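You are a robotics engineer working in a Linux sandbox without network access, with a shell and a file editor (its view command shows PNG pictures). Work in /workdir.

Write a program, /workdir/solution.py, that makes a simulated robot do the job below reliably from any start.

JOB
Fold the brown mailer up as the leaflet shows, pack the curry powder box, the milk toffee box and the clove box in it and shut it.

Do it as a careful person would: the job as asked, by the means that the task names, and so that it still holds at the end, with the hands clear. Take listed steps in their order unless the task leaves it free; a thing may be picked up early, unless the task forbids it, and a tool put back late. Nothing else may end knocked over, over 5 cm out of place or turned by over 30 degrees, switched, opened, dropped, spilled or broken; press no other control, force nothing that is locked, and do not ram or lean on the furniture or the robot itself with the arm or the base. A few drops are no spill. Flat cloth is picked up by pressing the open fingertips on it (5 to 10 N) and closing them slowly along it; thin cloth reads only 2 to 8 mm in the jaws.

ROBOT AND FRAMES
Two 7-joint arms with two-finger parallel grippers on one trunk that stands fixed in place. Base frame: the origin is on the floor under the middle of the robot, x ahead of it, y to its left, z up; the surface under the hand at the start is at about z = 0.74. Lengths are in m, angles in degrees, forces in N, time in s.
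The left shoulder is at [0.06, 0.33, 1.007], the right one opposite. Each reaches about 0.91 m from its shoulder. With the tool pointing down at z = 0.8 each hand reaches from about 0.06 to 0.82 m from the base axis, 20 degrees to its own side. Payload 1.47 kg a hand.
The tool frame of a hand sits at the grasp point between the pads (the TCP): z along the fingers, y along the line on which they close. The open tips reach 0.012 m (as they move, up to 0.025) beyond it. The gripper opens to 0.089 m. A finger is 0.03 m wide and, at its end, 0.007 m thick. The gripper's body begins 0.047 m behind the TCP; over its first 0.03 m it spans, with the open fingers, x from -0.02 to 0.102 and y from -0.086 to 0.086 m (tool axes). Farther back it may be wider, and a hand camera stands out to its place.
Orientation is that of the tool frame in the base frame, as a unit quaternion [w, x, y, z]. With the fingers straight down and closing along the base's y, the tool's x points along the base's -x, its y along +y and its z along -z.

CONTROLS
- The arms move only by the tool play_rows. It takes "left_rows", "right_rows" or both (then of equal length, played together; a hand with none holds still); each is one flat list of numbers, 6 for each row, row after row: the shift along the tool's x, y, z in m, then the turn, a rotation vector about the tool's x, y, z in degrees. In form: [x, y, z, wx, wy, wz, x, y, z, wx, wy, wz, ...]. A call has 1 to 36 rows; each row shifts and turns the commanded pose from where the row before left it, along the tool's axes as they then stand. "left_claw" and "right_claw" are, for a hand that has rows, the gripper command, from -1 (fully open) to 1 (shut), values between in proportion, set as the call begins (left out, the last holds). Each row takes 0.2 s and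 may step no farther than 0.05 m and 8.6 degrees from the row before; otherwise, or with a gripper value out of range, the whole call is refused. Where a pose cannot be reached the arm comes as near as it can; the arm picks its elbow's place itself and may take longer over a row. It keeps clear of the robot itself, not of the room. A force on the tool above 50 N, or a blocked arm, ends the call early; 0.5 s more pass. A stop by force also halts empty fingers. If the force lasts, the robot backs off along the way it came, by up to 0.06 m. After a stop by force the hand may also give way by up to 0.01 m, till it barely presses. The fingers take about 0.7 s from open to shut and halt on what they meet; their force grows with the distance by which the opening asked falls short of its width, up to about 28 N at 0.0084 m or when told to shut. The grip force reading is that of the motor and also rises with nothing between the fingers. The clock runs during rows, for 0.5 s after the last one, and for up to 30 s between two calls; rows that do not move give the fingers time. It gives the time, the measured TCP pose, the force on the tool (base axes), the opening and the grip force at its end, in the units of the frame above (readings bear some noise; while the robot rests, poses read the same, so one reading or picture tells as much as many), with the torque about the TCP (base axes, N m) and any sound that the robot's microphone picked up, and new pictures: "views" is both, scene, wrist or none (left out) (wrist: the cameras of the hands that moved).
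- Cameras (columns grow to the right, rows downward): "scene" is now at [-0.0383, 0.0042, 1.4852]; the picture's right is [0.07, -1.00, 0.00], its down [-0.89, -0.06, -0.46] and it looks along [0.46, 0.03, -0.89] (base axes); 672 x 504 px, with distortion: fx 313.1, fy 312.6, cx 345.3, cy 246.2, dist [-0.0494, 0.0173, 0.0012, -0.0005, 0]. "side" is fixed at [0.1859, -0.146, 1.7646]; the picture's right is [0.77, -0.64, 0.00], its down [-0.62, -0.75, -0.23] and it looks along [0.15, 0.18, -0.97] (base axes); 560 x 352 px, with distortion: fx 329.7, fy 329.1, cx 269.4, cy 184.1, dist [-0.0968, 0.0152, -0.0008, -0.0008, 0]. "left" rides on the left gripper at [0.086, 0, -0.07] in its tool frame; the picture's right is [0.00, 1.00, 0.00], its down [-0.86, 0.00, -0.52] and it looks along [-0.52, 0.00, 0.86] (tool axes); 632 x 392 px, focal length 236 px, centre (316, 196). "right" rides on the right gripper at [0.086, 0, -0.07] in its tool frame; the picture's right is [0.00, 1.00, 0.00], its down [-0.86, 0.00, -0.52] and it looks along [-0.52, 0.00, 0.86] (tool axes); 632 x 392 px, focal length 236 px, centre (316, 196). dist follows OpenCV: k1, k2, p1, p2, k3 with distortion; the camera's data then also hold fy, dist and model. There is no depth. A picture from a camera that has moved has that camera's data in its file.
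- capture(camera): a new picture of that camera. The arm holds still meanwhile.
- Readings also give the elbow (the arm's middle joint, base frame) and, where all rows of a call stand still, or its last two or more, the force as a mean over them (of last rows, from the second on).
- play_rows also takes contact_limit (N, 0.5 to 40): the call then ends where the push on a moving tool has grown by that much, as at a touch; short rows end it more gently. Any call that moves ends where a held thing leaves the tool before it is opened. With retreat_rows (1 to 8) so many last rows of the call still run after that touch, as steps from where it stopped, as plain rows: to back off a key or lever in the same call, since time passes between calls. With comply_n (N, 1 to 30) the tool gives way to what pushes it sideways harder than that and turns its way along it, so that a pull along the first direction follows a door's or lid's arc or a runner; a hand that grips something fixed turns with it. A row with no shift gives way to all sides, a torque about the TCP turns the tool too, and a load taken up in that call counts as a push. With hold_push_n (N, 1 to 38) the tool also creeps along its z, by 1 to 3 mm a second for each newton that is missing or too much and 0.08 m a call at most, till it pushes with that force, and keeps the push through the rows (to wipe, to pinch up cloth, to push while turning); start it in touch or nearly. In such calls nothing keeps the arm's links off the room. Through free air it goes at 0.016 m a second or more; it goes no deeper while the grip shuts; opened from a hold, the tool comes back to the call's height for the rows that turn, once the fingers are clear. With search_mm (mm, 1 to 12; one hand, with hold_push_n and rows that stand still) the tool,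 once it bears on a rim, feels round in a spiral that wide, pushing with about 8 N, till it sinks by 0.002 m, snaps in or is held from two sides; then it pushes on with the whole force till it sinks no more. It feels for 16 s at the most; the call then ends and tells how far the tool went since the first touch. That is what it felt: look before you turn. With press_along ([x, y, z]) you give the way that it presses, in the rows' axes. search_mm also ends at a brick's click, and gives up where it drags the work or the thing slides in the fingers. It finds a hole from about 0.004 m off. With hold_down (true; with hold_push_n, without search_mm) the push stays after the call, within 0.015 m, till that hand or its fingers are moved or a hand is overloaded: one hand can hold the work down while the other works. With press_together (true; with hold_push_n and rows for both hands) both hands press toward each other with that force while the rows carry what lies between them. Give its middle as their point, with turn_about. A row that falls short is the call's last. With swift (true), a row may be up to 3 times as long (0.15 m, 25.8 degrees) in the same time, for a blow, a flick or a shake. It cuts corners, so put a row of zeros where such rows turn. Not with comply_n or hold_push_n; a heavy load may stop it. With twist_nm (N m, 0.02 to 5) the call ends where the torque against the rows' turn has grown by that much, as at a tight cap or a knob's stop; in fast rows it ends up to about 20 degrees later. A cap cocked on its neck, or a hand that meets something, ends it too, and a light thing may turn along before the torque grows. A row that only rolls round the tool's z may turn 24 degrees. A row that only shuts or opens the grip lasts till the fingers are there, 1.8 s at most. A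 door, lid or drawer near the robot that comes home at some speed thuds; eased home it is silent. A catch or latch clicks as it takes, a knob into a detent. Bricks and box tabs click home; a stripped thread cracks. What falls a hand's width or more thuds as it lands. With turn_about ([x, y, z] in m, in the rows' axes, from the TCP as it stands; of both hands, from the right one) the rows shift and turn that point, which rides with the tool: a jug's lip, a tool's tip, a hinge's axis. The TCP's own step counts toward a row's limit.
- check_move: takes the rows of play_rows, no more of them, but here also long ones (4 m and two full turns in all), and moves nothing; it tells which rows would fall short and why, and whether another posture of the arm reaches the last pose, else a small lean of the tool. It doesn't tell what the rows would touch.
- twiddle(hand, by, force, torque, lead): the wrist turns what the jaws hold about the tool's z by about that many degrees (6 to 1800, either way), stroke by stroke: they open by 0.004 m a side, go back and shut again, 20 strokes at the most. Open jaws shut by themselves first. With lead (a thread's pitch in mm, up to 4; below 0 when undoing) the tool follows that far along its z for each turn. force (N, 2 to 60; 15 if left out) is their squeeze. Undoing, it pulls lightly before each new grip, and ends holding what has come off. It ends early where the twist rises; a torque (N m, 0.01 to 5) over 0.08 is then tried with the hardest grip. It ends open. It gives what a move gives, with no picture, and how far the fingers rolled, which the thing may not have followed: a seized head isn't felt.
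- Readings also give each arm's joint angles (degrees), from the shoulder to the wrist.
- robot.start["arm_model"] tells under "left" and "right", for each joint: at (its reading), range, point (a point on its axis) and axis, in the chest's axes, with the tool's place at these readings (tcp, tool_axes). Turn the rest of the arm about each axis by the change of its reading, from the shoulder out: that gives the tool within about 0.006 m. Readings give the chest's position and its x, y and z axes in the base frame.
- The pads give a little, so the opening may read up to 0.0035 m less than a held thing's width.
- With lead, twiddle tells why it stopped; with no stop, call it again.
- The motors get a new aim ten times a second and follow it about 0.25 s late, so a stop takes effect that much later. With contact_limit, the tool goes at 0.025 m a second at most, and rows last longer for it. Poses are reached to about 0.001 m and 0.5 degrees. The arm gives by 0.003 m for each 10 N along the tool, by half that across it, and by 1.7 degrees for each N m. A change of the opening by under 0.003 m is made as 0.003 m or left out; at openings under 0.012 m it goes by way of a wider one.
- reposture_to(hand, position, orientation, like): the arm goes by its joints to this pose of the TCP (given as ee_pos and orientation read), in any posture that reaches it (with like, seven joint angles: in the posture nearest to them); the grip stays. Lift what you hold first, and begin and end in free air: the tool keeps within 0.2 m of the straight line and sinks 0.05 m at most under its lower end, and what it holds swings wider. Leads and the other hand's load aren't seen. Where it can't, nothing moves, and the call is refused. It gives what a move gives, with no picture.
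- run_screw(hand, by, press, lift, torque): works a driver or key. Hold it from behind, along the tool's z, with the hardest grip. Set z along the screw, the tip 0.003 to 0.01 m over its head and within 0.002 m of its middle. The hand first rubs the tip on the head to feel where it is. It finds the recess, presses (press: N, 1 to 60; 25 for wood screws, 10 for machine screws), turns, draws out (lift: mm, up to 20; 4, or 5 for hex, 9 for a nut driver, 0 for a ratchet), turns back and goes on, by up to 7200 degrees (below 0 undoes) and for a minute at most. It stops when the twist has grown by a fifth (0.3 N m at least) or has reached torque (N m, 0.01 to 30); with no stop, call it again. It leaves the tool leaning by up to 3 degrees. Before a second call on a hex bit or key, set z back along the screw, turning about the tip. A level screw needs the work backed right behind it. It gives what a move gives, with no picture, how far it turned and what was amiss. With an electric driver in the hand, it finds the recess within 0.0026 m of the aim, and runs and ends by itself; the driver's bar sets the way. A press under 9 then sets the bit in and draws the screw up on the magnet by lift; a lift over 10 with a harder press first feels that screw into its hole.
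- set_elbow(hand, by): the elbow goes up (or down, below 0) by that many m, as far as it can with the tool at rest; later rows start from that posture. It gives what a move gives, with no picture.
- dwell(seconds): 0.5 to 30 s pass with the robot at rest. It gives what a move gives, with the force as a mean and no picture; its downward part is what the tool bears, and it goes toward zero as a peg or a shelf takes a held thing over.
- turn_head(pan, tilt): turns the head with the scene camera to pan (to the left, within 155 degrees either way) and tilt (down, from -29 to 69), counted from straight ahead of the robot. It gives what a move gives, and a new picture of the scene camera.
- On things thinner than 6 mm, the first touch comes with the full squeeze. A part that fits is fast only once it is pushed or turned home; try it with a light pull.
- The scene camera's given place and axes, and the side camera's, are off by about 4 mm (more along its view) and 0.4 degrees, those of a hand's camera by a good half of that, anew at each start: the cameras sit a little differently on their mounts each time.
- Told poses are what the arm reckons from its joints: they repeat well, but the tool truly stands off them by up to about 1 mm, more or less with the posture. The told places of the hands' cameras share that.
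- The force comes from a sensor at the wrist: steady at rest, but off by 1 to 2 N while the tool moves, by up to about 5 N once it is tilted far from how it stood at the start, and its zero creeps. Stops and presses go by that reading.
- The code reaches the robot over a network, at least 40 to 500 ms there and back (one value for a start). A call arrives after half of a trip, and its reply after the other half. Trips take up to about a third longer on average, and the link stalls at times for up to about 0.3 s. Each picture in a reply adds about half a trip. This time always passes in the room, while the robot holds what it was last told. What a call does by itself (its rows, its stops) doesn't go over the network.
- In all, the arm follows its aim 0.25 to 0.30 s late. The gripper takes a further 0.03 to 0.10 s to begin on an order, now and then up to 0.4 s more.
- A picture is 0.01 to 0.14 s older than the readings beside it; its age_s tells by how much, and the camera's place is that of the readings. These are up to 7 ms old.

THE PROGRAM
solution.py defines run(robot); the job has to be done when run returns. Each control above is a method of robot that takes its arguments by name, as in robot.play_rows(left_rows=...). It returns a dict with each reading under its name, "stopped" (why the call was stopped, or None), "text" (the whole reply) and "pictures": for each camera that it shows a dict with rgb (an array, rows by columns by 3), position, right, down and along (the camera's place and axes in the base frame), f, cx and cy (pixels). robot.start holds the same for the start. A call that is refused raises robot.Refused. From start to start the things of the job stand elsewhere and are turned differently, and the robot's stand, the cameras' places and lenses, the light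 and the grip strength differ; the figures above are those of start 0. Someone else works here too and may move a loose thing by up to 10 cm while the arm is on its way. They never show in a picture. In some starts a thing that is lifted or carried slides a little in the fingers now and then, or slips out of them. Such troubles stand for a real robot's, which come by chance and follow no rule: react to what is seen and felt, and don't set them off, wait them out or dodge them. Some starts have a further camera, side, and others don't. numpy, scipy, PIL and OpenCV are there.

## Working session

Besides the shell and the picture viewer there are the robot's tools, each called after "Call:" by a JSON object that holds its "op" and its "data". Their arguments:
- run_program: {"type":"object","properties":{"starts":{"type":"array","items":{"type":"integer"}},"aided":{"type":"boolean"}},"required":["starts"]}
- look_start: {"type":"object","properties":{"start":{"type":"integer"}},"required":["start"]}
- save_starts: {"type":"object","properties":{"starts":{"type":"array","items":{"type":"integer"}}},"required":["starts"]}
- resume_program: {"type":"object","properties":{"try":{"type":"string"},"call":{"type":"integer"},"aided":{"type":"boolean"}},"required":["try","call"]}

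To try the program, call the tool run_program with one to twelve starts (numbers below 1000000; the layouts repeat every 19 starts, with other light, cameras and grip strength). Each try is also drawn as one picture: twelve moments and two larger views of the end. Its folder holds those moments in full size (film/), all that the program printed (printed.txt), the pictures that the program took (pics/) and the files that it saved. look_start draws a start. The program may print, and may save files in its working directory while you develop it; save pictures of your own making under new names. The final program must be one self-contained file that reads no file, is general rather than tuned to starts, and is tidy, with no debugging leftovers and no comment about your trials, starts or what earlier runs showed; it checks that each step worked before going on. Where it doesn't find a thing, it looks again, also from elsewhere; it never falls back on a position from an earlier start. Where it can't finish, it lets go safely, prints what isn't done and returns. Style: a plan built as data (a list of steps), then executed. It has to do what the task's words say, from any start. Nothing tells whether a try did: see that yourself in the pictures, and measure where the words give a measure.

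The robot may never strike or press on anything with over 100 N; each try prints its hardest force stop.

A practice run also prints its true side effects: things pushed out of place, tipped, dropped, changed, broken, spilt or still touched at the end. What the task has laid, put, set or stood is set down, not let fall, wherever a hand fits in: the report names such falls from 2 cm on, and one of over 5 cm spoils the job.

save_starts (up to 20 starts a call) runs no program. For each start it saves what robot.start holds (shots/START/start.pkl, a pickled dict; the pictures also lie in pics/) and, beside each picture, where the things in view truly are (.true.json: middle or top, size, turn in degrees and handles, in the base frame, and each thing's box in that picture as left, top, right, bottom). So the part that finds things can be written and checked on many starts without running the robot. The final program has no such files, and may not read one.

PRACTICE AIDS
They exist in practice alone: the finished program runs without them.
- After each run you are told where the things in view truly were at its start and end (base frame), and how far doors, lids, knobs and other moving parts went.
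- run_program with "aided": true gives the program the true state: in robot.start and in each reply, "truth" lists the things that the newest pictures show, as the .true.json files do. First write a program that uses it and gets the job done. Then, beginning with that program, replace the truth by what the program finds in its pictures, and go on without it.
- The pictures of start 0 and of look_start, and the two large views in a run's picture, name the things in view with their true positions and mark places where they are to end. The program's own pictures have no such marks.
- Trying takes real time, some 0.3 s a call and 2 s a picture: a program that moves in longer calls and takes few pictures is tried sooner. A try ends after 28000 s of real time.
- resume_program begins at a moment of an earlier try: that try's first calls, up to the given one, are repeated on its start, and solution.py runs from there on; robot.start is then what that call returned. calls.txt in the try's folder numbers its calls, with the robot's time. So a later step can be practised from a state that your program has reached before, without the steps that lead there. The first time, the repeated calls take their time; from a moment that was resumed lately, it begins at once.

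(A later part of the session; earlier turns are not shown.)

Call:
{"op": "run_program", "data": {"starts": [2,9,16,23,30,37,44,118], "aided": true}}

```text
start 2: the program ran to its end; ended at 155 s after 96 calls; force stops 0; side effects: none; picture: runs/078_start2/film.png
truly, at the start (base frame, m): brown mailer middle [0.31, 0.188, 0.741], turned -72.0 degrees; curry powder box middle [0.281, -0.125, 0.75], turned -23.0 degrees; brown mailer inside top [0.314, 0.189, 0.743], turned -72.0 degrees; milk toffee box middle [0.381, -0.119, 0.749], turned -111.0 degrees; clove box middle [0.472, -0.105, 0.749], turned 95.0 degrees; cup lid middle [0.567, -0.3, 0.746], turned 90.0 degrees; brown mailer tuck flap middle [0.551, 0.268, 0.741], turned to -0.0 degrees (shut 90.0, open 0.0); cup lid middle [0.485, -0.322, 0.746], turned 90.0 degrees; brown mailer lid middle [0.473, 0.243, 0.741], turned to -0.0 degrees (shut 90.0, open 0.0); cup lid middle [0.481, -0.404, 0.746], turned 90.0 degrees; brown mailer left lid wing middle [0.44, 0.344, 0.741], turned to 0.0 degrees (shut 90.0, open 0.0); box cover middle [0.65, -0.452, 0.767], turned 90.0 degrees; brown mailer right lid wing middle [0.508, 0.141, 0.741], turned to 0.0 degrees (shut 90.0, open 0.0); brown mailer back wall middle [0.392, 0.216, 0.741], turned to -0.0 degrees (shut 90.0, open 0.0); press spindle middle [0.495, 0.505, 0.789], turned 0.0 degrees; cup lid middle [0.485, -0.485, 0.746], turned 90.0 degrees
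truly, at the end (base frame, m): brown mailer middle [0.31, 0.188, 0.741], turned -72.0 degrees; curry powder box middle [0.281, -0.126, 0.75], turned -22.0 degrees; brown mailer inside top [0.314, 0.189, 0.743], turned -72.0 degrees; milk toffee box middle [0.381, -0.119, 0.749], turned -111.0 degrees; clove box middle [0.472, -0.104, 0.749], turned 95.0 degrees; brown mailer right wall top middle [0.361, 0.036, 0.742], turned to -0.0 degrees (shut 90.0, open 0.0); brown mailer right outer wall middle [0.35, 0.068, 0.742], turned to 0.0 degrees (shut 90.0, open 0.0); brown mailer right inner wall middle [0.371, 0.004, 0.742], turned to -0.0 degrees (shut 90.0, open 0.0); brown mailer right front ear middle [0.266, 0.049, 0.742], turned to -0.0 degrees (shut 90.0, open 0.0); brown mailer right back ear middle [0.428, 0.104, 0.742], turned to 0.0 degrees (shut 90.0, open 0.0); brown mailer front wall middle [0.228, 0.16, 0.742], turned to 0.0 degrees (shut 90.0, open 0.0); brown mailer back wall middle [0.392, 0.216, 0.741], turned to -0.0 degrees (shut 90.0, open 0.0); brown mailer right lid wing middle [0.508, 0.141, 0.741], turned to -0.0 degrees (shut 90.0, open 0.0); brown mailer lid middle [0.473, 0.243, 0.741], turned to 0.0 degrees (shut 90.0, open 0.0); press spindle middle [0.495, 0.505, 0.789], turned 0.0 degrees; wing nut middle [0.295, 0.525, 0.752], turned -110.0 degrees
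truly, parts that move: brown mailer tuck flap turns from 90 (shut) to 0 (open) degrees: -0 at the start, -0 to -0 on the way, -0 at the end; brown mailer lid turns from 90 (shut) to 0 (open) degrees: -0 at the start, -0 to -0 on the way, 0 at the end; brown mailer left lid wing turns from 90 (shut) to 0 (open) degrees: 0 at the start, 0 to 0 on the way, 0 at the end; brown mailer right lid wing turns from 90 (shut) to 0 (open) degrees: 0 at the start, 0 to 0 on the way, -0 at the end; brown mailer back wall turns from 90 (shut) to 0 (open) degrees: -0 at the start, -0 to -0 on the way, -0 at the end; brown mailer left inner wall turns from 90 (shut) to 0 (open) degrees: 0 at the start, 0 to 0 on the way, -0 at the end; brown mailer right inner wall turns from 90 (shut) to 0 (open) degrees: 0 at the start, 0 to 0 on the way, -0 at the end; brown mailer left wall top turns from 90 (shut) to 0 (open) degrees: 0 at the start, 0 to 0 on the way, -0 at the end

start 9: the program ran to its end; ended at 162 s after 94 calls; force stops 0; side effects: none; picture: runs/078_start9/film.png
truly, at the start (base frame, m): brown mailer middle [0.337, 0.163, 0.741], turned -98.0 degrees; curry powder box middle [0.524, -0.062, 0.75], turned 18.0 degrees; brown mailer inside top [0.341, 0.162, 0.743], turned -98.0 degrees; milk toffee box middle [0.406, -0.136, 0.749], turned 9.0 degrees; clove box middle [0.547, -0.166, 0.749], turned -154.0 degrees; brown mailer back wall middle [0.423, 0.151, 0.741], turned to -0.0 degrees (shut 90.0, open 0.0); brown mailer left back ear middle [0.438, 0.267, 0.741], turned to 0.0 degrees (shut 90.0, open 0.0); brown mailer lid middle [0.508, 0.139, 0.741], turned to -0.0 degrees (shut 90.0, open 0.0); brown mailer left lid wing middle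 [0.523, 0.245, 0.741], turned to 0.0 degrees (shut 90.0, open 0.0); brown mailer left outer wall middle [0.354, 0.288, 0.741], turned to -0.0 degrees (shut 90.0, open 0.0); brown mailer right inner wall middle [0.311, -0.029, 0.741], turned to 0.0 degrees (shut 90.0, open 0.0); brown mailer right back ear middle [0.406, 0.035, 0.741], turned to 0.0 degrees (shut 90.0, open 0.0); brown mailer right lid wing middle [0.494, 0.033, 0.741], turned to 0.0 degrees (shut 90.0, open 0.0); cup lid middle [0.485, -0.322, 0.746], turned 90.0 degrees; brown mailer right wall top middle [0.315, 0.004, 0.741], turned to 0.0 degrees (shut 90.0, open 0.0); brown mailer left wall top middle [0.358, 0.321, 0.741], turned to 0.0 degrees (shut 90.0, open 0.0)
truly, at the end (base frame, m): brown mailer middle [0.337, 0.162, 0.741], turned -98.0 degrees; curry powder box middle [0.524, -0.064, 0.75], turned 17.0 degrees; brown mailer inside top [0.341, 0.162, 0.743], turned -98.0 degrees; milk toffee box middle [0.406, -0.137, 0.749], turned 9.0 degrees; clove box middle [0.548, -0.167, 0.749], turned -156.0 degrees; brown mailer right wall top middle [0.316, 0.003, 0.742], turned to -0.0 degrees (shut 90.0, open 0.0); brown mailer right outer wall middle [0.32, 0.037, 0.742], turned to 0.0 degrees (shut 90.0, open 0.0); brown mailer right inner wall middle [0.311, -0.03, 0.742], turned to -0.0 degrees (shut 90.0, open 0.0); brown mailer right front ear middle [0.237, 0.058, 0.742], turned to -0.0 degrees (shut 90.0, open 0.0); brown mailer right back ear middle [0.406, 0.034, 0.742], turned to 0.0 degrees (shut 90.0, open 0.0); brown mailer front wall middle [0.251, 0.174, 0.742], turned to 0.0 degrees (shut 90.0, open 0.0); brown mailer back wall middle [0.424, 0.151, 0.741], turned to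 -0.0 degrees (shut 90.0, open 0.0); brown mailer right lid wing middle [0.494, 0.033, 0.741], turned to -0.0 degrees (shut 90.0, open 0.0); press spindle middle [0.495, 0.505, 0.789], turned 0.0 degrees; brown mailer lid middle [0.508, 0.139, 0.741], turned to 0.0 degrees (shut 90.0, open 0.0); wing nut middle [0.375, 0.515, 0.752], turned -70.0 degrees
truly, parts that move: brown mailer back wall turns from 90 (shut) to 0 (open) degrees: -0 at the start, -0 to -0 on the way, -0 at the end; brown mailer left back ear turns from 90 (shut) to 0 (open) degrees: 0 at the start, 0 to 0 on the way, 0 at the end; brown mailer lid turns from 90 (shut) to 0 (open) degrees: -0 at the start, -0 to -0 on the way, 0 at the end; brown mailer left lid wing turns from 90 (shut) to 0 (open) degrees: 0 at the start, 0 to 0 on the way, 0 at the end; brown mailer left outer wall turns from 90 (shut) to 0 (open) degrees: -0 at the start, -0 to -0 on the way, 0 at the end; brown mailer right inner wall turns from 90 (shut) to 0 (open) degrees: 0 at the start, 0 to 0 on the way, -0 at the end; brown mailer right back ear turns from 90 (shut) to 0 (open) degrees: 0 at the start, 0 to 0 on the way, 0 at the end; brown mailer right lid wing turns from 90 (shut) to 0 (open) degrees: 0 at the start, 0 to 0 on the way, -0 at the end

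start 16: the program ran to its end; ended at 172 s after 100 calls; force stops 0; side effects: none; picture: runs/078_start16/film.png
truly, at the start (base frame, m): brown mailer middle [0.393, 0.182, 0.741], turned -68.0 degrees; curry powder box middle [0.267, -0.065, 0.75], turned 118.0 degrees; brown mailer inside top [0.397, 0.183, 0.743], turned -68.0 degrees; milk toffee box middle [0.37, -0.109, 0.749], turned 32.0 degrees; clove box middle [0.499, -0.144, 0.749], turned 53.0 degrees; brown mailer back wall middle [0.474, 0.214, 0.741], turned to -0.0 degrees (shut 90.0, open 0.0); brown mailer front wall middle [0.313, 0.149, 0.741], turned to 0.0 degrees (shut 90.0, open 0.0); brown mailer right outer wall middle [0.44, 0.064, 0.741], turned to 0.0 degrees (shut 90.0, open 0.0); brown mailer right back ear middle [0.516, 0.104, 0.741], turned to 0.0 degrees (shut 90.0, open 0.0); brown mailer left back ear middle [0.429, 0.322, 0.741], turned to 0.0 degrees (shut 90.0, open 0.0); brown mailer left outer wall middle [0.346, 0.299, 0.741], turned to -0.0 degrees (shut 90.0, open 0.0); brown mailer right inner wall middle [0.465, 0.002, 0.742], turned to 0.0 degrees (shut 90.0, open 0.0); brown mailer lid middle [0.553, 0.246, 0.741], turned to -0.0 degrees (shut 90.0, open 0.0); cup lid middle [0.485, -0.322, 0.746], turned 90.0 degrees; brown mailer right wall top middle [0.453, 0.033, 0.741], turned to -0.0 degrees (shut 90.0, open 0.0); brown mailer right front ear middle [0.357, 0.041, 0.741], turned to -0.0 degrees (shut 90.0, open 0.0)
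truly, at the end (base frame, m): brown mailer middle [0.393, 0.182, 0.741], turned -68.0 degrees; curry powder box middle [0.267, -0.066, 0.75], turned 118.0 degrees; brown mailer inside top [0.397, 0.183, 0.743], turned -68.0 degrees; milk toffee box middle [0.37, -0.111, 0.749], turned 31.0 degrees; clove box middle [0.499, -0.144, 0.749], turned 53.0 degrees; brown mailer right wall top middle [0.453, 0.033, 0.742], turned to -0.0 degrees (shut 90.0, open 0.0); brown mailer right outer wall middle [0.44, 0.064, 0.742], turned to 0.0 degrees (shut 90.0, open 0.0); brown mailer right inner wall middle [0.465, 0.002, 0.742], turned to -0.0 degrees (shut 90.0, open 0.0); brown mailer right front ear middle [0.357, 0.041, 0.742], turned to -0.0 degrees (shut 90.0, open 0.0); brown mailer right back ear middle [0.516, 0.104, 0.742], turned to 0.0 degrees (shut 90.0, open 0.0); brown mailer front wall middle [0.313, 0.149, 0.742], turned to 0.0 degrees (shut 90.0, open 0.0); brown mailer back wall middle [0.474, 0.214, 0.741], turned to -0.0 degrees (shut 90.0, open 0.0); press spindle middle [0.495, 0.505, 0.789], turned 0.0 degrees; brown mailer right lid wing middle [0.594, 0.147, 0.742], turned to -0.0 degrees (shut 90.0, open 0.0); brown mailer lid middle [0.553, 0.246, 0.742], turned to 0.0 degrees (shut 90.0, open 0.0); spindle holder middle [0.495, 0.505, 0.766], turned -90.0 degrees
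truly, parts that move: brown mailer back wall turns from 90 (shut) to 0 (open) degrees: -0 at the start, -0 to -0 on the way, -0 at the end; brown mailer front wall turns from 90 (shut) to 0 (open) degrees: 0 at the start, 0 to 0 on the way, 0 at the end; brown mailer right outer wall turns from 90 (shut) to 0 (open) degrees: 0 at the start, 0 to 0 on the way, 0 at the end; brown mailer right back ear turns from 90 (shut) to 0 (open) degrees: 0 at the start, 0 to 0 on the way, 0 at the end; brown mailer left back ear turns from 90 (shut) to 0 (open) degrees: 0 at the start, 0 to 0 on the way, 0 at the end; brown mailer left outer wall turns from 90 (shut) to 0 (open) degrees: -0 at the start, -0 to -0 on the way, 0 at the end; brown mailer right inner wall turns from 90 (shut) to 0 (open) degrees: 0 at the start, 0 to 0 on the way, -0 at the end; brown mailer lid turns from 90 (shut) to 0 (open) degrees: -0 at the start, -0 to -0 on the way, 0 at the end

start 23: the program ran to its end; ended at 171 s after 94 calls; force stops 0; side effects: none; picture: runs/078_start23/film.png
truly, at the start (base frame, m): brown mailer middle [0.438, 0.212, 0.741], turned -113.0 degrees; curry powder box middle [0.377, -0.115, 0.75], turned -113.0 degrees; brown mailer inside top [0.442, 0.21, 0.743], turned -113.0 degrees; milk toffee box middle [0.469, -0.125, 0.749], turned -71.0 degrees; clove box middle [0.556, -0.093, 0.749], turned 137.0 degrees; brown mailer front wall middle [0.358, 0.245, 0.741], turned to 0.0 degrees (shut 90.0, open 0.0); brown mailer left front ear middle [0.404, 0.353, 0.741], turned to -0.0 degrees (shut 90.0, open 0.0); brown mailer left outer wall middle [0.487, 0.328, 0.741], turned to -0.0 degrees (shut 90.0, open 0.0); brown mailer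 right front ear middle [0.314, 0.136, 0.741], turned to -0.0 degrees (shut 90.0, open 0.0); brown mailer back wall middle [0.518, 0.178, 0.741], turned to -0.0 degrees (shut 90.0, open 0.0); brown mailer right outer wall middle [0.389, 0.095, 0.741], turned to -0.0 degrees (shut 90.0, open 0.0); brown mailer right inner wall middle [0.363, 0.033, 0.741], turned to 0.0 degrees (shut 90.0, open 0.0); brown mailer left wall top middle [0.5, 0.36, 0.741], turned to 0.0 degrees (shut 90.0, open 0.0); brown mailer left back ear middle [0.562, 0.287, 0.741], turned to 0.0 degrees (shut 90.0, open 0.0); brown mailer right wall top middle [0.376, 0.064, 0.741], turned to 0.0 degrees (shut 90.0, open 0.0); brown mailer right back ear middle [0.472, 0.07, 0.741], turned to 0.0 degrees (shut 90.0, open 0.0)
truly, at the end (base frame, m): brown mailer middle [0.438, 0.212, 0.741], turned -113.0 degrees; curry powder box middle [0.376, -0.115, 0.75], turned -113.0 degrees; brown mailer inside top [0.442, 0.21, 0.743], turned -113.0 degrees; milk toffee box middle [0.469, -0.125, 0.749], turned -71.0 degrees; clove box middle [0.556, -0.093, 0.749], turned 138.0 degrees; brown mailer right wall top middle [0.376, 0.064, 0.742], turned to -0.0 degrees (shut 90.0, open 0.0); brown mailer right outer wall middle [0.389, 0.095, 0.742], turned to 0.0 degrees (shut 90.0, open 0.0); brown mailer right inner wall middle [0.363, 0.033, 0.742], turned to -0.0 degrees (shut 90.0, open 0.0); brown mailer right front ear middle [0.314, 0.136, 0.742], turned to -0.0 degrees (shut 90.0, open 0.0); brown mailer right back ear middle [0.472, 0.07, 0.742], turned to 0.0 degrees (shut 90.0, open 0.0); brown mailer front wall middle [0.358, 0.245, 0.742], turned to 0.0 degrees (shut 90.0, open 0.0);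 brown mailer back wall middle [0.519, 0.178, 0.741], turned to 0.0 degrees (shut 90.0, open 0.0); brown mailer right lid wing middle [0.557, 0.046, 0.741], turned to -0.0 degrees (shut 90.0, open 0.0); press spindle middle [0.595, 0.505, 0.789], turned 0.0 degrees; brown mailer lid middle [0.597, 0.145, 0.741], turned to -0.0 degrees (shut 90.0, open 0.0); wing nut middle [0.475, 0.515, 0.752], turned -70.0 degrees
truly, parts that move: brown mailer front wall turns from 90 (shut) to 0 (open) degrees: 0 at the start, 0 to 0 on the way, 0 at the end; brown mailer left front ear turns from 90 (shut) to 0 (open) degrees: -0 at the start, -0 to -0 on the way, 0 at the end; brown mailer left outer wall turns from 90 (shut) to 0 (open) degrees: -0 at the start, -0 to -0 on the way, 0 at the end; brown mailer right front ear turns from 90 (shut) to 0 (open) degrees: -0 at the start, -0 to -0 on the way, -0 at the end; brown mailer back wall turns from 90 (shut) to 0 (open) degrees: -0 at the start, -0 to -0 on the way, 0 at the end; brown mailer right outer wall turns from 90 (shut) to 0 (open) degrees: -0 at the start, -0 to -0 on the way, 0 at the end; brown mailer right inner wall turns from 90 (shut) to 0 (open) degrees: 0 at the start, 0 to 0 on the way, -0 at the end; brown mailer left wall top turns from 90 (shut) to 0 (open) degrees: 0 at the start, 0 to 0 on the way, -0 at the end

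start 30: the program ran to its end; ended at 150 s after 100 calls; force stops 0; side effects: none; picture: runs/078_start30/film.png
truly, at the start (base frame, m): brown mailer middle [0.427, 0.208, 0.741], turned -82.0 degrees; curry powder box middle [0.334, -0.08, 0.75], turned -175.0 degrees; brown mailer inside top [0.431, 0.209, 0.743], turned -82.0 degrees; milk toffee box middle [0.37, -0.202, 0.749], turned 85.0 degrees; clove box middle [0.605, 0.03, 0.749], turned 93.0 degrees; brown mailer front wall middle [0.341, 0.196, 0.741], turned to 0.0 degrees (shut 90.0, open 0.0); brown mailer left outer wall middle [0.41, 0.333, 0.741], turned to -0.0 degrees (shut 90.0, open 0.0); brown mailer left front ear middle [0.327, 0.313, 0.741], turned to -0.0 degrees (shut 90.0, open 0.0); brown mailer back wall middle [0.514, 0.22, 0.741], turned to -0.0 degrees (shut 90.0, open 0.0); brown mailer left wall top middle [0.406, 0.367, 0.741], turned to 0.0 degrees (shut 90.0, open 0.0); brown mailer left back ear middle [0.497, 0.336, 0.741], turned to 0.0 degrees (shut 90.0, open 0.0); brown mailer right inner wall middle [0.453, 0.016, 0.741], turned to 0.0 degrees (shut 90.0, open 0.0); brown mailer left inner wall middle [0.401, 0.4, 0.741], turned to 0.0 degrees (shut 90.0, open 0.0); brown mailer right front ear middle [0.358, 0.08, 0.741], turned to -0.0 degrees (shut 90.0, open 0.0); brown mailer right outer wall middle [0.444, 0.083, 0.741], turned to -0.0 degrees (shut 90.0, open 0.0); brown mailer right wall top middle [0.449, 0.049, 0.741], turned to 0.0 degrees (shut 90.0, open 0.0)
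truly, at the end (base frame, m): brown mailer middle [0.428, 0.208, 0.741], turned -82.0 degrees; curry powder box middle [0.334, -0.08, 0.75], turned -174.0 degrees; brown mailer inside top [0.432, 0.208, 0.743], turned -82.0 degrees; milk toffee box middle [0.37, -0.202, 0.749], turned 86.0 degrees; clove box middle [0.605, 0.03, 0.749], turned 93.0 degrees; brown mailer right wall top middle [0.449, 0.049, 0.742], turned to -0.0 degrees (shut 90.0, open 0.0); brown mailer right outer wall middle [0.445, 0.082, 0.742], turned to 0.0 degrees (shut 90.0, open 0.0); brown mailer right inner wall middle [0.454, 0.016, 0.742], turned to -0.0 degrees (shut 90.0, open 0.0); brown mailer right front ear middle [0.358, 0.08, 0.742], turned to -0.0 degrees (shut 90.0, open 0.0); brown mailer right back ear middle [0.528, 0.103, 0.742], turned to 0.0 degrees (shut 90.0, open 0.0); brown mailer front wall middle [0.342, 0.196, 0.742], turned to 0.0 degrees (shut 90.0, open 0.0); brown mailer back wall middle [0.514, 0.219, 0.742], turned to 0.0 degrees (shut 90.0, open 0.0); press spindle middle [0.545, 0.505, 0.789], turned 0.0 degrees; brown mailer right lid wing middle [0.614, 0.125, 0.742], turned to -0.0 degrees (shut 90.0, open 0.0); brown mailer lid middle [0.599, 0.231, 0.742], turned to -0.0 degrees (shut 90.0, open 0.0); wing nut middle [0.425, 0.515, 0.752], turned -70.0 degrees
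truly, parts that move: brown mailer front wall turns from 90 (shut) to 0 (open) degrees: 0 at the start, 0 to 0 on the way, 0 at the end; brown mailer left outer wall turns from 90 (shut) to 0 (open) degrees: -0 at the start, -0 to -0 on the way, 0 at the end; brown mailer left front ear turns from 90 (shut) to 0 (open) degrees: -0 at the start, -0 to -0 on the way, 0 at the end; brown mailer back wall turns from 90 (shut) to 0 (open) degrees: -0 at the start, -0 to -0 on the way, 0 at the end; brown mailer left wall top turns from 90 (shut) to 0 (open) degrees: 0 at the start, 0 to 0 on the way, -0 at the end; brown mailer left back ear turns from 90 (shut) to 0 (open) degrees: 0 at the start, 0 to 0 on the way, 0 at the end; brown mailer right inner wall turns from 90 (shut) to 0 (open) degrees: 0 at the start, 0 to 0 on the way, -0 at the end; brown mailer left inner wall turns from 90 (shut) to 0 (open) degrees: 0 at the start, 0 to 0 on the way, -0 at the end

start 37: the program ran to its end; ended at 166 s after 96 calls; force stops 0; side effects: none; picture: runs/078_start37/film.png
truly, at the start (base frame, m): brown mailer middle [0.381, 0.184, 0.741], turned -96.0 degrees; curry powder box middle [0.543, -0.032, 0.75], turned 82.0 degrees; brown mailer inside top [0.385, 0.183, 0.743], turned -96.0 degrees; milk toffee box middle [0.314, -0.115, 0.749], turned 70.0 degrees; clove box middle [0.432, -0.071, 0.749], turned 10.0 degrees; cup lid middle [0.485, -0.272, 0.746], turned 90.0 degrees; brown mailer left back ear middle [0.477, 0.292, 0.741], turned to 0.0 degrees (shut 90.0, open 0.0); brown mailer back wall middle [0.467, 0.175, 0.741], turned to -0.0 degrees (shut 90.0, open 0.0); cup lid middle [0.567, -0.25, 0.746], turned 90.0 degrees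; brown mailer left outer wall middle [0.393, 0.309, 0.741], turned to -0.0 degrees (shut 90.0, open 0.0); brown mailer right inner wall middle [0.362, -0.009, 0.741], turned to 0.0 degrees (shut 90.0, open 0.0); brown mailer left lid wing middle [0.563, 0.273, 0.741], turned to 0.0 degrees (shut 90.0, open 0.0); brown mailer left wall top middle [0.396, 0.343, 0.741], turned to 0.0 degrees (shut 90.0, open 0.0); brown mailer lid middle [0.552, 0.167, 0.741], turned to -0.0 degrees (shut 90.0, open 0.0); brown mailer right wall top middle [0.365, 0.024, 0.741], turned to 0.0 degrees (shut 90.0, open 0.0); brown mailer left inner wall middle [0.399, 0.376, 0.741], turned to 0.0 degrees (shut 90.0, open 0.0)
truly, at the end (base frame, m): brown mailer middle [0.381, 0.183, 0.741], turned -96.0 degrees; curry powder box middle [0.541, -0.032, 0.75], turned 82.0 degrees; brown mailer inside top [0.385, 0.183, 0.743], turned -96.0 degrees; milk toffee box middle [0.314, -0.115, 0.749], turned 70.0 degrees; clove box middle [0.432, -0.071, 0.749], turned 10.0 degrees; brown mailer right wall top middle [0.365, 0.024, 0.742], turned to -0.0 degrees (shut 90.0, open 0.0); brown mailer right outer wall middle [0.369, 0.058, 0.742], turned to 0.0 degrees (shut 90.0, open 0.0); brown mailer right inner wall middle [0.362, -0.009, 0.742], turned to -0.0 degrees (shut 90.0, open 0.0); brown mailer right front ear middle [0.284, 0.075, 0.742], turned to -0.0 degrees (shut 90.0, open 0.0); brown mailer right back ear middle [0.455, 0.058, 0.742], turned to 0.0 degrees (shut 90.0, open 0.0); brown mailer front wall middle [0.294, 0.192, 0.742], turned to 0.0 degrees (shut 90.0, open 0.0); brown mailer back wall middle [0.467, 0.175, 0.741], turned to -0.0 degrees (shut 90.0, open 0.0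); brown mailer right lid wing middle [0.543, 0.06, 0.741], turned to 0.0 degrees (shut 90.0, open 0.0); press spindle middle [0.495, 0.555, 0.789], turned 0.0 degrees; brown mailer lid middle [0.552, 0.167, 0.741], turned to 0.0 degrees (shut 90.0, open 0.0); brown mailer left inner wall middle [0.399, 0.376, 0.742], turned to -0.0 degrees (shut 90.0, open 0.0)
truly, parts that move: brown mailer left back ear turns from 90 (shut) to 0 (open) degrees: 0 at the start, 0 to 0 on the way, 0 at the end; brown mailer back wall turns from 90 (shut) to 0 (open) degrees: -0 at the start, -0 to -0 on the way, -0 at the end; brown mailer left outer wall turns from 90 (shut) to 0 (open) degrees: -0 at the start, -0 to -0 on the way, 0 at the end; brown mailer right inner wall turns from 90 (shut) to 0 (open) degrees: 0 at the start, 0 to 0 on the way, -0 at the end; brown mailer left lid wing turns from 90 (shut) to 0 (open) degrees: 0 at the start, 0 to 0 on the way, 0 at the end; brown mailer left wall top turns from 90 (shut) to 0 (open) degrees: 0 at the start, 0 to 0 on the way, -0 at the end; brown mailer lid turns from 90 (shut) to 0 (open) degrees: -0 at the start, -0 to -0 on the way, 0 at the end; brown mailer right wall top turns from 90 (shut) to 0 (open) degrees: 0 at the start, 0 to 0 on the way, -0 at the end

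start 44: the program ran to its end; ended at 148 s after 94 calls; force stops 0; side effects: none; picture: runs/078_start44/film.png
truly, at the start (base frame, m): brown mailer middle [0.373, 0.201, 0.741], turned -100.0 degrees; curry powder box middle [0.313, -0.089, 0.75], turned 121.0 degrees; brown mailer inside top [0.377, 0.2, 0.743], turned -100.0 degrees; milk toffee box middle [0.53, -0.023, 0.749], turned -25.0 degrees; clove box middle [0.469, -0.116, 0.749], turned -96.0 degrees; brown mailer left outer wall middle [0.394, 0.326, 0.741], turned to -0.0 degrees (shut 90.0, open 0.0); brown mailer back wall middle [0.459, 0.186, 0.741], turned to -0.0 degrees (shut 90.0, open 0.0); brown mailer left back ear middle [0.477, 0.302, 0.741], turned to 0.0 degrees (shut 90.0, open 0.0); brown mailer left wall top middle [0.4, 0.359, 0.741], turned to 0.0 degrees (shut 90.0, open 0.0); brown mailer front wall middle [0.287, 0.216, 0.741], turned to 0.0 degrees (shut 90.0, open 0.0); brown mailer left front ear middle [0.308, 0.331, 0.741], turned to -0.0 degrees (shut 90.0, open 0.0); brown mailer right inner wall middle [0.34, 0.01, 0.741], turned to 0.0 degrees (shut 90.0, open 0.0); brown mailer left inner wall middle [0.406, 0.392, 0.741], turned to 0.0 degrees (shut 90.0, open 0.0); brown mailer right wall top middle [0.345, 0.043, 0.741], turned to 0.0 degrees (shut 90.0, open 0.0); brown mailer lid middle [0.543, 0.172, 0.741], turned to -0.0 degrees (shut 90.0, open 0.0); brown mailer left lid wing middle [0.562, 0.277, 0.741], turned to 0.0 degrees (shut 90.0, open 0.0)
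truly, at the end (base frame, m): brown mailer middle [0.373, 0.201, 0.741], turned -100.0 degrees; curry powder box middle [0.311, -0.091, 0.75], turned 122.0 degrees; brown mailer inside top [0.377, 0.2, 0.743], turned -100.0 degrees; milk toffee box middle [0.53, -0.023, 0.749], turned -25.0 degrees; clove box middle [0.469, -0.116, 0.749], turned -96.0 degrees; brown mailer right wall top middle [0.346, 0.043, 0.742], turned to -0.0 degrees (shut 90.0, open 0.0); brown mailer right outer wall middle [0.352, 0.076, 0.742], turned to 0.0 degrees (shut 90.0, open 0.0); brown mailer right inner wall middle [0.34, 0.01, 0.742], turned to -0.0 degrees (shut 90.0, open 0.0); brown mailer right front ear middle [0.269, 0.1, 0.742], turned to -0.0 degrees (shut 90.0, open 0.0); brown mailer right back ear middle [0.438, 0.07, 0.742], turned to 0.0 degrees (shut 90.0, open 0.0); brown mailer front wall middle [0.288, 0.216, 0.742], turned to 0.0 degrees (shut 90.0, open 0.0); brown mailer back wall middle [0.459, 0.186, 0.741], turned to 0.0 degrees (shut 90.0, open 0.0); brown mailer right lid wing middle [0.526, 0.066, 0.741], turned to -0.0 degrees (shut 90.0, open 0.0); press spindle middle [0.495, 0.505, 0.789], turned 0.0 degrees; brown mailer lid middle [0.543, 0.171, 0.741], turned to -0.0 degrees (shut 90.0, open 0.0); wing nut middle [0.375, 0.515, 0.752], turned -70.0 degrees
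truly, parts that move: brown mailer left outer wall turns from 90 (shut) to 0 (open) degrees: -0 at the start, -0 to -0 on the way, 0 at the end; brown mailer back wall turns from 90 (shut) to 0 (open) degrees: -0 at the start, -0 to -0 on the way, 0 at the end; brown mailer left back ear turns from 90 (shut) to 0 (open) degrees: 0 at the start, 0 to 0 on the way, 0 at the end; brown mailer left wall top turns from 90 (shut) to 0 (open) degrees: 0 at the start, 0 to 0 on the way, -0 at the end; brown mailer front wall turns from 90 (shut) to 0 (open) degrees: 0 at the start, 0 to 0 on the way, 0 at the end; brown mailer left front ear turns from 90 (shut) to 0 (open) degrees: -0 at the start, -0 to -0 on the way, 0 at the end; brown mailer right inner wall turns from 90 (shut) to 0 (open) degrees: 0 at the start, 0 to 0 on the way, -0 at the end; brown mailer left inner wall turns from 90 (shut) to 0 (open) degrees: 0 at the start, 0 to 0 on the way, -0 at the end

start 118: the program ran to its end; ended at 165 s after 94 calls; force stops 0; side effects: none; picture: runs/078_start118/film.png
truly, at the start (base frame, m): brown mailer middle [0.438, 0.212, 0.741], turned -113.0 degrees; curry powder box middle [0.377, -0.115, 0.75], turned -113.0 degrees; brown mailer inside top [0.442, 0.21, 0.743], turned -113.0 degrees; milk toffee box middle [0.469, -0.125, 0.749], turned -71.0 degrees; clove box middle [0.556, -0.093, 0.749], turned 137.0 degrees; brown mailer left outer wall middle [0.487, 0.328, 0.741], turned to -0.0 degrees (shut 90.0, open 0.0); brown mailer back wall middle [0.518, 0.178, 0.741], turned to -0.0 degrees (shut 90.0, open 0.0); brown mailer left back ear middle [0.562, 0.287, 0.741], turned to 0.0 degrees (shut 90.0, open 0.0);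 brown mailer left wall top middle [0.5, 0.36, 0.741], turned to 0.0 degrees (shut 90.0, open 0.0); brown mailer front wall middle [0.358, 0.245, 0.741], turned to 0.0 degrees (shut 90.0, open 0.0); brown mailer left front ear middle [0.404, 0.353, 0.741], turned to -0.0 degrees (shut 90.0, open 0.0); brown mailer left inner wall middle [0.513, 0.39, 0.741], turned to 0.0 degrees (shut 90.0, open 0.0); brown mailer lid middle [0.597, 0.145, 0.741], turned to -0.0 degrees (shut 90.0, open 0.0); brown mailer left lid wing middle [0.639, 0.244, 0.741], turned to 0.0 degrees (shut 90.0, open 0.0); brown mailer right outer wall middle [0.389, 0.095, 0.741], turned to -0.0 degrees (shut 90.0, open 0.0); brown mailer right back ear middle [0.472, 0.07, 0.741], turned to 0.0 degrees (shut 90.0, open 0.0)
truly, at the end (base frame, m): brown mailer middle [0.438, 0.212, 0.741], turned -113.0 degrees; curry powder box middle [0.376, -0.115, 0.75], turned -113.0 degrees; brown mailer inside top [0.442, 0.21, 0.743], turned -113.0 degrees; milk toffee box middle [0.47, -0.125, 0.749], turned -72.0 degrees; clove box middle [0.556, -0.093, 0.749], turned 138.0 degrees; brown mailer right wall top middle [0.376, 0.064, 0.742], turned to -0.0 degrees (shut 90.0, open 0.0); brown mailer right outer wall middle [0.389, 0.095, 0.742], turned to 0.0 degrees (shut 90.0, open 0.0); brown mailer right inner wall middle [0.364, 0.033, 0.742], turned to -0.0 degrees (shut 90.0, open 0.0); brown mailer right front ear middle [0.314, 0.136, 0.742], turned to -0.0 degrees (shut 90.0, open 0.0); brown mailer right back ear middle [0.472, 0.07, 0.742], turned to 0.0 degrees (shut 90.0, open 0.0); brown mailer front wall middle [0.358, 0.245, 0.742], turned to 0.0 degrees (shut 90.0, open 0.0); brown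 mailer back wall middle [0.519, 0.178, 0.741], turned to 0.0 degrees (shut 90.0, open 0.0); brown mailer right lid wing middle [0.557, 0.046, 0.741], turned to 0.0 degrees (shut 90.0, open 0.0); press spindle middle [0.595, 0.505, 0.789], turned 0.0 degrees; brown mailer lid middle [0.597, 0.145, 0.741], turned to -0.0 degrees (shut 90.0, open 0.0); wing nut middle [0.475, 0.515, 0.752], turned -70.0 degrees
truly, parts that move: brown mailer left outer wall turns from 90 (shut) to 0 (open) degrees: -0 at the start, -0 to -0 on the way, 0 at the end; brown mailer back wall turns from 90 (shut) to 0 (open) degrees: -0 at the start, -0 to -0 on the way, 0 at the end; brown mailer left back ear turns from 90 (shut) to 0 (open) degrees: 0 at the start, 0 to 0 on the way, 0 at the end; brown mailer left wall top turns from 90 (shut) to 0 (open) degrees: 0 at the start, 0 to 0 on the way, -0 at the end; brown mailer front wall turns from 90 (shut) to 0 (open) degrees: 0 at the start, 0 to 0 on the way, 0 at the end; brown mailer left front ear turns from 90 (shut) to 0 (open) degrees: -0 at the start, -0 to -0 on the way, 0 at the end; brown mailer left inner wall turns from 90 (shut) to 0 (open) degrees: 0 at the start, 0 to 0 on the way, -0 at the end; brown mailer lid turns from 90 (shut) to 0 (open) degrees: -0 at the start, -0 to -0 on the way, -0 at the end
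```

```bash
cd /workdir && ls src tools dev keep && wc -l src/*.py && cat src/g_shut.py
```

```text
dev:
boxlog.py
chk.py
drive.py
e1.py
e10.py
e11.py
e12.py
e13.py
e14.py
e15.py
e16.py
e17.py
e18.py
e19.py
e2.py
e3.py
e4.py
e5.py
e6.py
e7.py
e8.py
e9.py
fold.py
hook.py
lib0.py
lib1.py
lidtrace.py
shut.py
trace.py
x1.py
x2.py
x3.py
x4.py

keep:
solution_066.py
solution_070.py
src_065
src_066
src_069
src_070

src:
a_geometry.py
b_vision.py
c_arms.py
d_table.py
e_job.py
f_fold.py
g_shut.py
h_check.py
i_plan.py

tools:
b.sh
caps.py
clear.py
col.py
geo.py
grasps.py
grip.py
j.py
joints.py
jplot.py
kin.py
l.sh
lint.py
mkcheck.py
mock.py
mont.py
o.sh
pic.py
places.py
r.sh
r2.sh
rig.py
s.sh
scan.py
scan2.py
simall.py
simarm.py
sing.py
smoke.py
sub.py
sum.sh
swept.py
swiv.py
t1.py
t2.py
t3.py
t4.py
t5.py
t6.py
t7.py
t8.py
tab.py
top.py
tray.py
turns.py
  156 src/a_geometry.py
  237 src/b_vision.py
  214 src/c_arms.py
  125 src/d_table.py
  183 src/e_job.py
  392 src/f_fold.py
  257 src/g_shut.py
   78 src/h_check.py
   83 src/i_plan.py
 1725 total
# ---------------------------------------------------------------- packing and shutting

# Balls (x, y, z, radius) in tool axes, from between the tips, that fill the camera and the rest of the half-open hand.
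HAND_BALLS = np.array([(86, 0, -96, 30), (45, 0, -105, 20), (0, -56, -64, 22), (0, 56, -64, 22), (0, -36, -90, 34),
                       (0, 36, -90, 34), (-44, 0, -126, 24), (0, 0, -140, 50), (0, 0, -200, 45)])
# How a box is taken: the hand's azimuth, its offset along the box toward the camera's side, and the opening.
Grasp = namedtuple("Grasp", "azimuth offset gap")
BOX_LEAN = 16
# The fingertips' height at which a box clears the walls even after it has slid in the fingers.
OVER_WALLS = 102


def box_size(box):
    return np.array([*(2 * np.max(box.panels["box"].outline, 0)), box.thickness])


def over_box(job, box, hold, z):
    return Stance(job.right, Frame(*box.frame.origin, hold.azimuth), 0, (BOX_LEAN, 0),
                  gap=box_size(box)[1])(hold.offset, 0, z)


def choose_grasp(job, name, least=-90, most=230):
    """Between these azimuths, the grasp that keeps the hand off the other boxes, the mailer and things round about."""
    box, card = job.boxes[name], job.mailer.rim_points(slice(None), 0)

    def rooms(hold):
        """The room between the camera and fixed things, the hand and the mailer, and the fingers and each other box."""
        pose = over_box(job, box, hold, 9)
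        axes = attitude(*pose[3:])
        tips = pose[:3] + finger_reach(hold.gap) * axes[:, 2]
        balls = tips + HAND_BALLS[:, :3] @ axes.T
        fingers = tips + [(x, side * (hold.gap / 2 + y), 0) for x in range(-18, 19, 6) for y in (0, 11)
                          for side in (-1, 1)] @ axes.T
        return (job.table.room_at(balls[0], 65) - HAND_BALLS[0, 3],
                np.min(np.linalg.norm(card[:, None] - balls, axis=2) - HAND_BALLS[:, 3]),
                [np.max(abs(other.frame.from_base(fingers)[:, :2]) - box_size(other)[:2] / 2, 1).min()
                 for other in job.boxes.values() if other is not box])

    def cost(hold):
        to_things, to_mailer, to_boxes = rooms(hold)
        return (np.clip(15 - to_things, 0, 30) + max(15 - to_mailer, 0) ** 2
                + sum(max(7 - room, 0) ** 2 for room in to_boxes)
                + 0.3 * abs(hold.offset) + (box_size(box)[1] - hold.gap) + abs(hold.azimuth - 120) / 30)

    azimuths = least + (box.frame.yaw - least) % 180 + np.array([0, 180])
    best = min((Grasp(azimuth, offset, box_size(box)[1] + slack) for azimuth in azimuths if azimuth <= most
                for offset in range(-18, 25, 6) for slack in (20, 14, 9)), key=cost)
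    if rooms(best)[1] < 0:
        raise Snag(f"the {name} lies too near the mailer")
    return best


def pick_up(job, name):
    """Come down over a box, looking at it on the way, shut the fingers on it and see that they have its middle."""
    hand = job.right
    job.seek_box(name)
    hold = choose_grasp(job, name)
    beside, u = Stance(hand, job.frame, hold.azimuth - job.frame.yaw), job.frame.from_base(job.boxes[name].frame.origin)[0]
    hand.go(beside(-20, -250, 200), beside(u, -250, 200), exact=False)
    for _ in range(4):
        box = job.boxes[name]
        hand.go(over_box(job, box, hold, 160), gap=88.9)
        job.update_boxes(job.view(hand))
        hand.go(over_box(job, job.boxes[name], hold, 60), gap=hold.gap)
        box, seen = job.boxes[name], find_box(name, job.view(hand), job.mailer, box.frame.origin, 150)
        if seen is None:
            job.perch(hand, over_box(job, box, hold, 200))
            job.seek_box(name)
        else:
            job.boxes[name] = seen
            turned = abs(wrapped(seen.frame.yaw - hold.azimuth, 180))
            if np.linalg.norm(seen.place[:2] - box.place[:2]) < 5 and turned < 20:
                break
        hold = choose_grasp(job, name)
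    else:
        raise Snag(f"the {name} does not stay in sight")
    box, hold = seen, choose_grasp(job, name, hold.azimuth - 90, hold.azimuth + 90)
    hand.go(over_box(job, box, hold, 36), gap=hold.gap, step=15, rest=1)
    hand.go(over_box(job, box, hold, 9), step=5, guard=4)
    grasp(hand, box_size(box)[1] - 4, box_size(box)[1] + 3)
    #HELDCHECK
    return box, hold


def pack(job, name, v):
    """Set a box into the tray lengthwise from front to back, and push it aside to v."""
    hand, inner = job.right, np.clip(v, -36, 36)
    job.perch(job.left)
    box, hold = pick_up(job, name)
    length, width, _ = box_size(box)
    middle = np.clip(hold.offset, length / 2 - 40, 48 - length / 2)

    def put(across, z, azimuth=180, u=middle - hold.offset):
        return Stance(hand, job.frame, azimuth, about_z(azimuth)[:2, 0] * BOX_LEAN, gap=width)(u, across, z)

    def lower():
        """Go down until the box touches, and give the height of the fingertips."""
        hand.go(hand.shifted(job.frame, 0, 0, 5 - hand.tip(job.frame)[2]), step=3, touch=2, carrying=True, exact=False)
        return hand.tip(job.frame)[2]

    del job.boxes[name]
    taken, beside = hold.azimuth - job.frame.yaw, job.frame.from_base(box.frame.origin)
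    way = [over_box(job, box, hold, 40), put(min(beside[1], -250), 40, taken, beside[0]),
           put(-250 - 65 * (taken < 150), 40, taken, -20), put(-250 - 65 * (taken < 150), 40, u=-20), put(-200, 84)]
    hand.go(way[0], step=15, carrying=True)
    hand.go(*way[1:], step=25, carrying=True)
    try:
        job.locate(job.left)
        hand.go(put(-160, OVER_WALLS), put(inner, OVER_WALLS), step=25, carrying=True)
        job.confirm(job.left)
        hand.go(put(inner, 40), step=5, guard=4, carrying=True)
        if lower() > 27:
            raise Snag(f"the {name} does not go down into the tray")
    except Snag:
        if hand.opening() > width - 6:
            hand.go(hand.shifted(job.frame, 0, 0, OVER_WALLS - hand.tip(job.frame)[2]), put(-160, OVER_WALLS),
                    *reversed(way), step=20, carrying=True)
            lower()
            hand.release(width + 6)
        raise
    if hand.tip(job.frame)[2] > 15:
        hand.push(9, [0, 0, -1], rest=8)
    hand.release(width + 6)
    hand.go(put(inner, 50), step=15)
    if v != inner:
        behind = np.sign(v) * (width / 2 + 13)
        hand.go(put(inner - 1.2 * behind, 45), gap=0, rest=2)
        hand.go(put(inner - 1.2 * behind, 13), step=5, guard=4)
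        hand.go(put(v - behind, 13), step=4)
        hand.go(put(v - 1.2 * behind, 13), put(0, 50), step=15)
    job.perch(hand, put(0, 130))


def fold_wing(job, side):
    """Fold a wing of the lid in, while the other hand steadies the lid by its flap."""
    holder, hand = job.hands[-side], job.hands[side]
    job.look(holder)
    job.perch(hand)
    clamp = Stance(holder, job.frame, -90)
    holder.go(clamp(-20, 150 * holder.side, 260), clamp(48, 35 * holder.side, 260), gap=64)
    holder.go(clamp(48, 35 * holder.side, 195), step=10)
    grasp(holder, 1, 6, clamp(56, 35 * holder.side, 195))
    holder.bear_down(5, rest=6)
    job.confirm(hand)
    stance = Stance(hand, job.frame, -180 * side, (0, 55 * side))
    corners = FINGER @ attitude(-180 * side, 0, 55 * side).T

    def against(angle, away=0):
        along, normal = np.array([-sin(angle), side * cos(angle), 0]), np.array([cos(angle), side * sin(angle), 0])
        corner = np.array([np.interp(angle, [60, 120], [-15, 15]), -4 * side, 0])
        out = np.interp(angle, [0, 60, 90, 105], [30, 36, 40, 38])
        return stance(*[56, 84.4 * side, 128] + along * (out - corner @ along)
                      + normal * (1.5 + away - (corners @ normal).min()))

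    hand.go(stance(0, 200 * side, 230, lean=(0, 30 * side)), stance(60, 180 * side, 230))
    hand.keep_elbow(lowest=0.08)
    hand.go(stance(85, 180 * side, 160))
    hand.go(against(0, 12), step=10)
    hand.go(*map(against, (0, 15, 30, 45, 60, 75, 90, 105, 120, 135, 146, 157)), step=6, rest=2)
    job.arms.dwell(5)
    hand.go(*map(against, (146, 135, 120, 105, 90)), against(75, 8), step=8)
    job.perch(hand, hand.shifted(job.frame, -10, 60 * side, 40))
    holder.release(40)
    holder.rise(65)
    job.perch(holder)


def lid_point(lid, along, out):
    """The point (u, z) that lies out from the lid's middle plane, when it has turned this far from upright."""
    return np.array([57 - along * sin(lid) + out * cos(lid), 62.4 + along * cos(lid) + out * sin(lid)])


def flap_point(lid, flap, along, out):
    return lid_point(lid, 109.6, 0) + lid_point(lid + flap, along, out) - lid_point(0, 0, 0)


def fold_flap(job):
    """Kink the flap at its crease, then press it well past square."""
    holder, hand = job.right, job.left
    job.look(holder)
    job.perch(hand)
    grip_side_wall(job, RIGHT, -30, 28, -14)
    holder.bear_down(15, rest=10)
    job.confirm(hand)

    def clamp(angle, along):
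        u, z = flap_point(0, angle, along, 0)
        return Stance(hand, job.frame, -90, (-angle, 0))(u, 45, z)

    def press(angle, along=54, above=0):
        u, z = flap_point(2, angle, along, 1.5)
        return Stance(hand, job.frame, -180, (0, 10), (0 if along == 54 else -15, 6.5, 0))(u, 35, z + above)

    hand.go(Stance(hand, job.frame, -90)(-20, 150, 270), clamp(0, 100), gap=50)
    if job.mailer.state["flap"] < 20:
        hand.go(clamp(0, 22.5), step=10)
        grasp(hand, 1, 6)
        hand.go(*(clamp(angle, 22.5) for angle in (10, 20, 30, 40, 50)), turn=5, rest=3)
        job.arms.dwell(3)
        hand.go(clamp(40, 22.5), clamp(27, 22.5), turn=5)
        hand.go(gap=30, rest=3)
        hand.resync()
        hand.go(clamp(27, 90), step=15)
    hand.go(press(25, above=50), gap=0)
    hand.go(press(25, above=3), step=15)
    hand.go(*map(press, (35, 50, 60, 70, 80, 90)), press(100, 40), press(110, 40), step=5, rest=2)
    job.arms.dwell(4)
    hand.go(press(95, 40), press(80), press(65), press(60, above=50), step=8)
    job.perch(hand)
    let_go_of_wall(holder)
    job.perch(holder)


def shut_lid(job):
    """Turn the lid down, pinch its flap well under it with two fingertips and take it inside the front wall."""
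    holder, hand, v, pinching, inside = job.right, job.left, 30, 52, 71
    job.look(holder)
    job.perch(hand)
    on_ridge = Stance(holder, job.frame, -90, (0, -28), (-7, 0, 0), gap=60)
    holder.swing_round(on_ridge(-20, -160, 200, lean=(0, 0)))
    holder.go(on_ridge(-10, -115, 140), gap=60)
    pin(holder, on_ridge, -10, -97.3, 20, z=62)
    job.confirm(hand)
    stance, start, bent = Stance(hand, job.frame, -90), job.mailer.state["lid"], job.mailer.state["flap"]

    def span(lid, flap):
        """The opening and the lean with which one fingertip lies on the flap and the other on the lid."""
        slant = min(lid, np.interp(flap, [94, 122], [pinching, 42]))
        return (30 * sin(flap) + 1.5) / cos(slant), slant - lid

    def on_flap(lid, flap, gap, away=0):
        u, z = flap_point(lid, flap, 30, 1.5 + away)
        return stance(u, v, z, lean=(span(lid, flap)[1], 0), at=(0, gap / 2, 0), gap=gap)

    def on_lid(lid, lean):
        u, z = lid_point(lid, 69, 1.5)
        return stance(u, v, z, lean=(lean, 0), at=(0, -23, 0), gap=46)

    hand.go(stance(-20, 150, 250), on_flap(start, bent, 44) + [0, 0, 60, 0, 0, 0], gap=44)
    hand.go(on_flap(start, bent, 44, 12), step=10)
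    hand.go(*(on_flap(start + 3, flap, 44) for flap in np.linspace(bent, 94, 4)), step=5, rest=2)
    strokes = [[(lid, 94) for lid in lids] for lids in np.array_split(np.linspace(start + 3, pinching, 11)[1:], 5)]
    strokes += [[(pinching, flap)] for flap in (103, 112, 122)] + [[(lid, 122) for lid in (58, 64, inside)]]
    for stroke in strokes:
        gap = span(*stroke[-1])[0]
        hand.go(*(on_flap(lid, flap, gap) for lid, flap in stroke), gap=gap, step=5, turn=4, rest=2)
    hand.go(on_lid(inside + 2, -15), gap=46, step=5, turn=4, rest=2)
    hand.go(on_lid(inside + 2, 0), on_lid(77, 4), on_lid(88, 8), step=4, turn=4, rest=2)
    hand.push(12, [0, 0, -1], rest=15)
    job.arms.dwell(5)
    hand.go(hand.shifted(job.frame, 0, 0, 14), step=2, rest=2)
    hand.rise(120)
    job.perch(hand)
    holder.rise(110)
    job.perch(holder)
```

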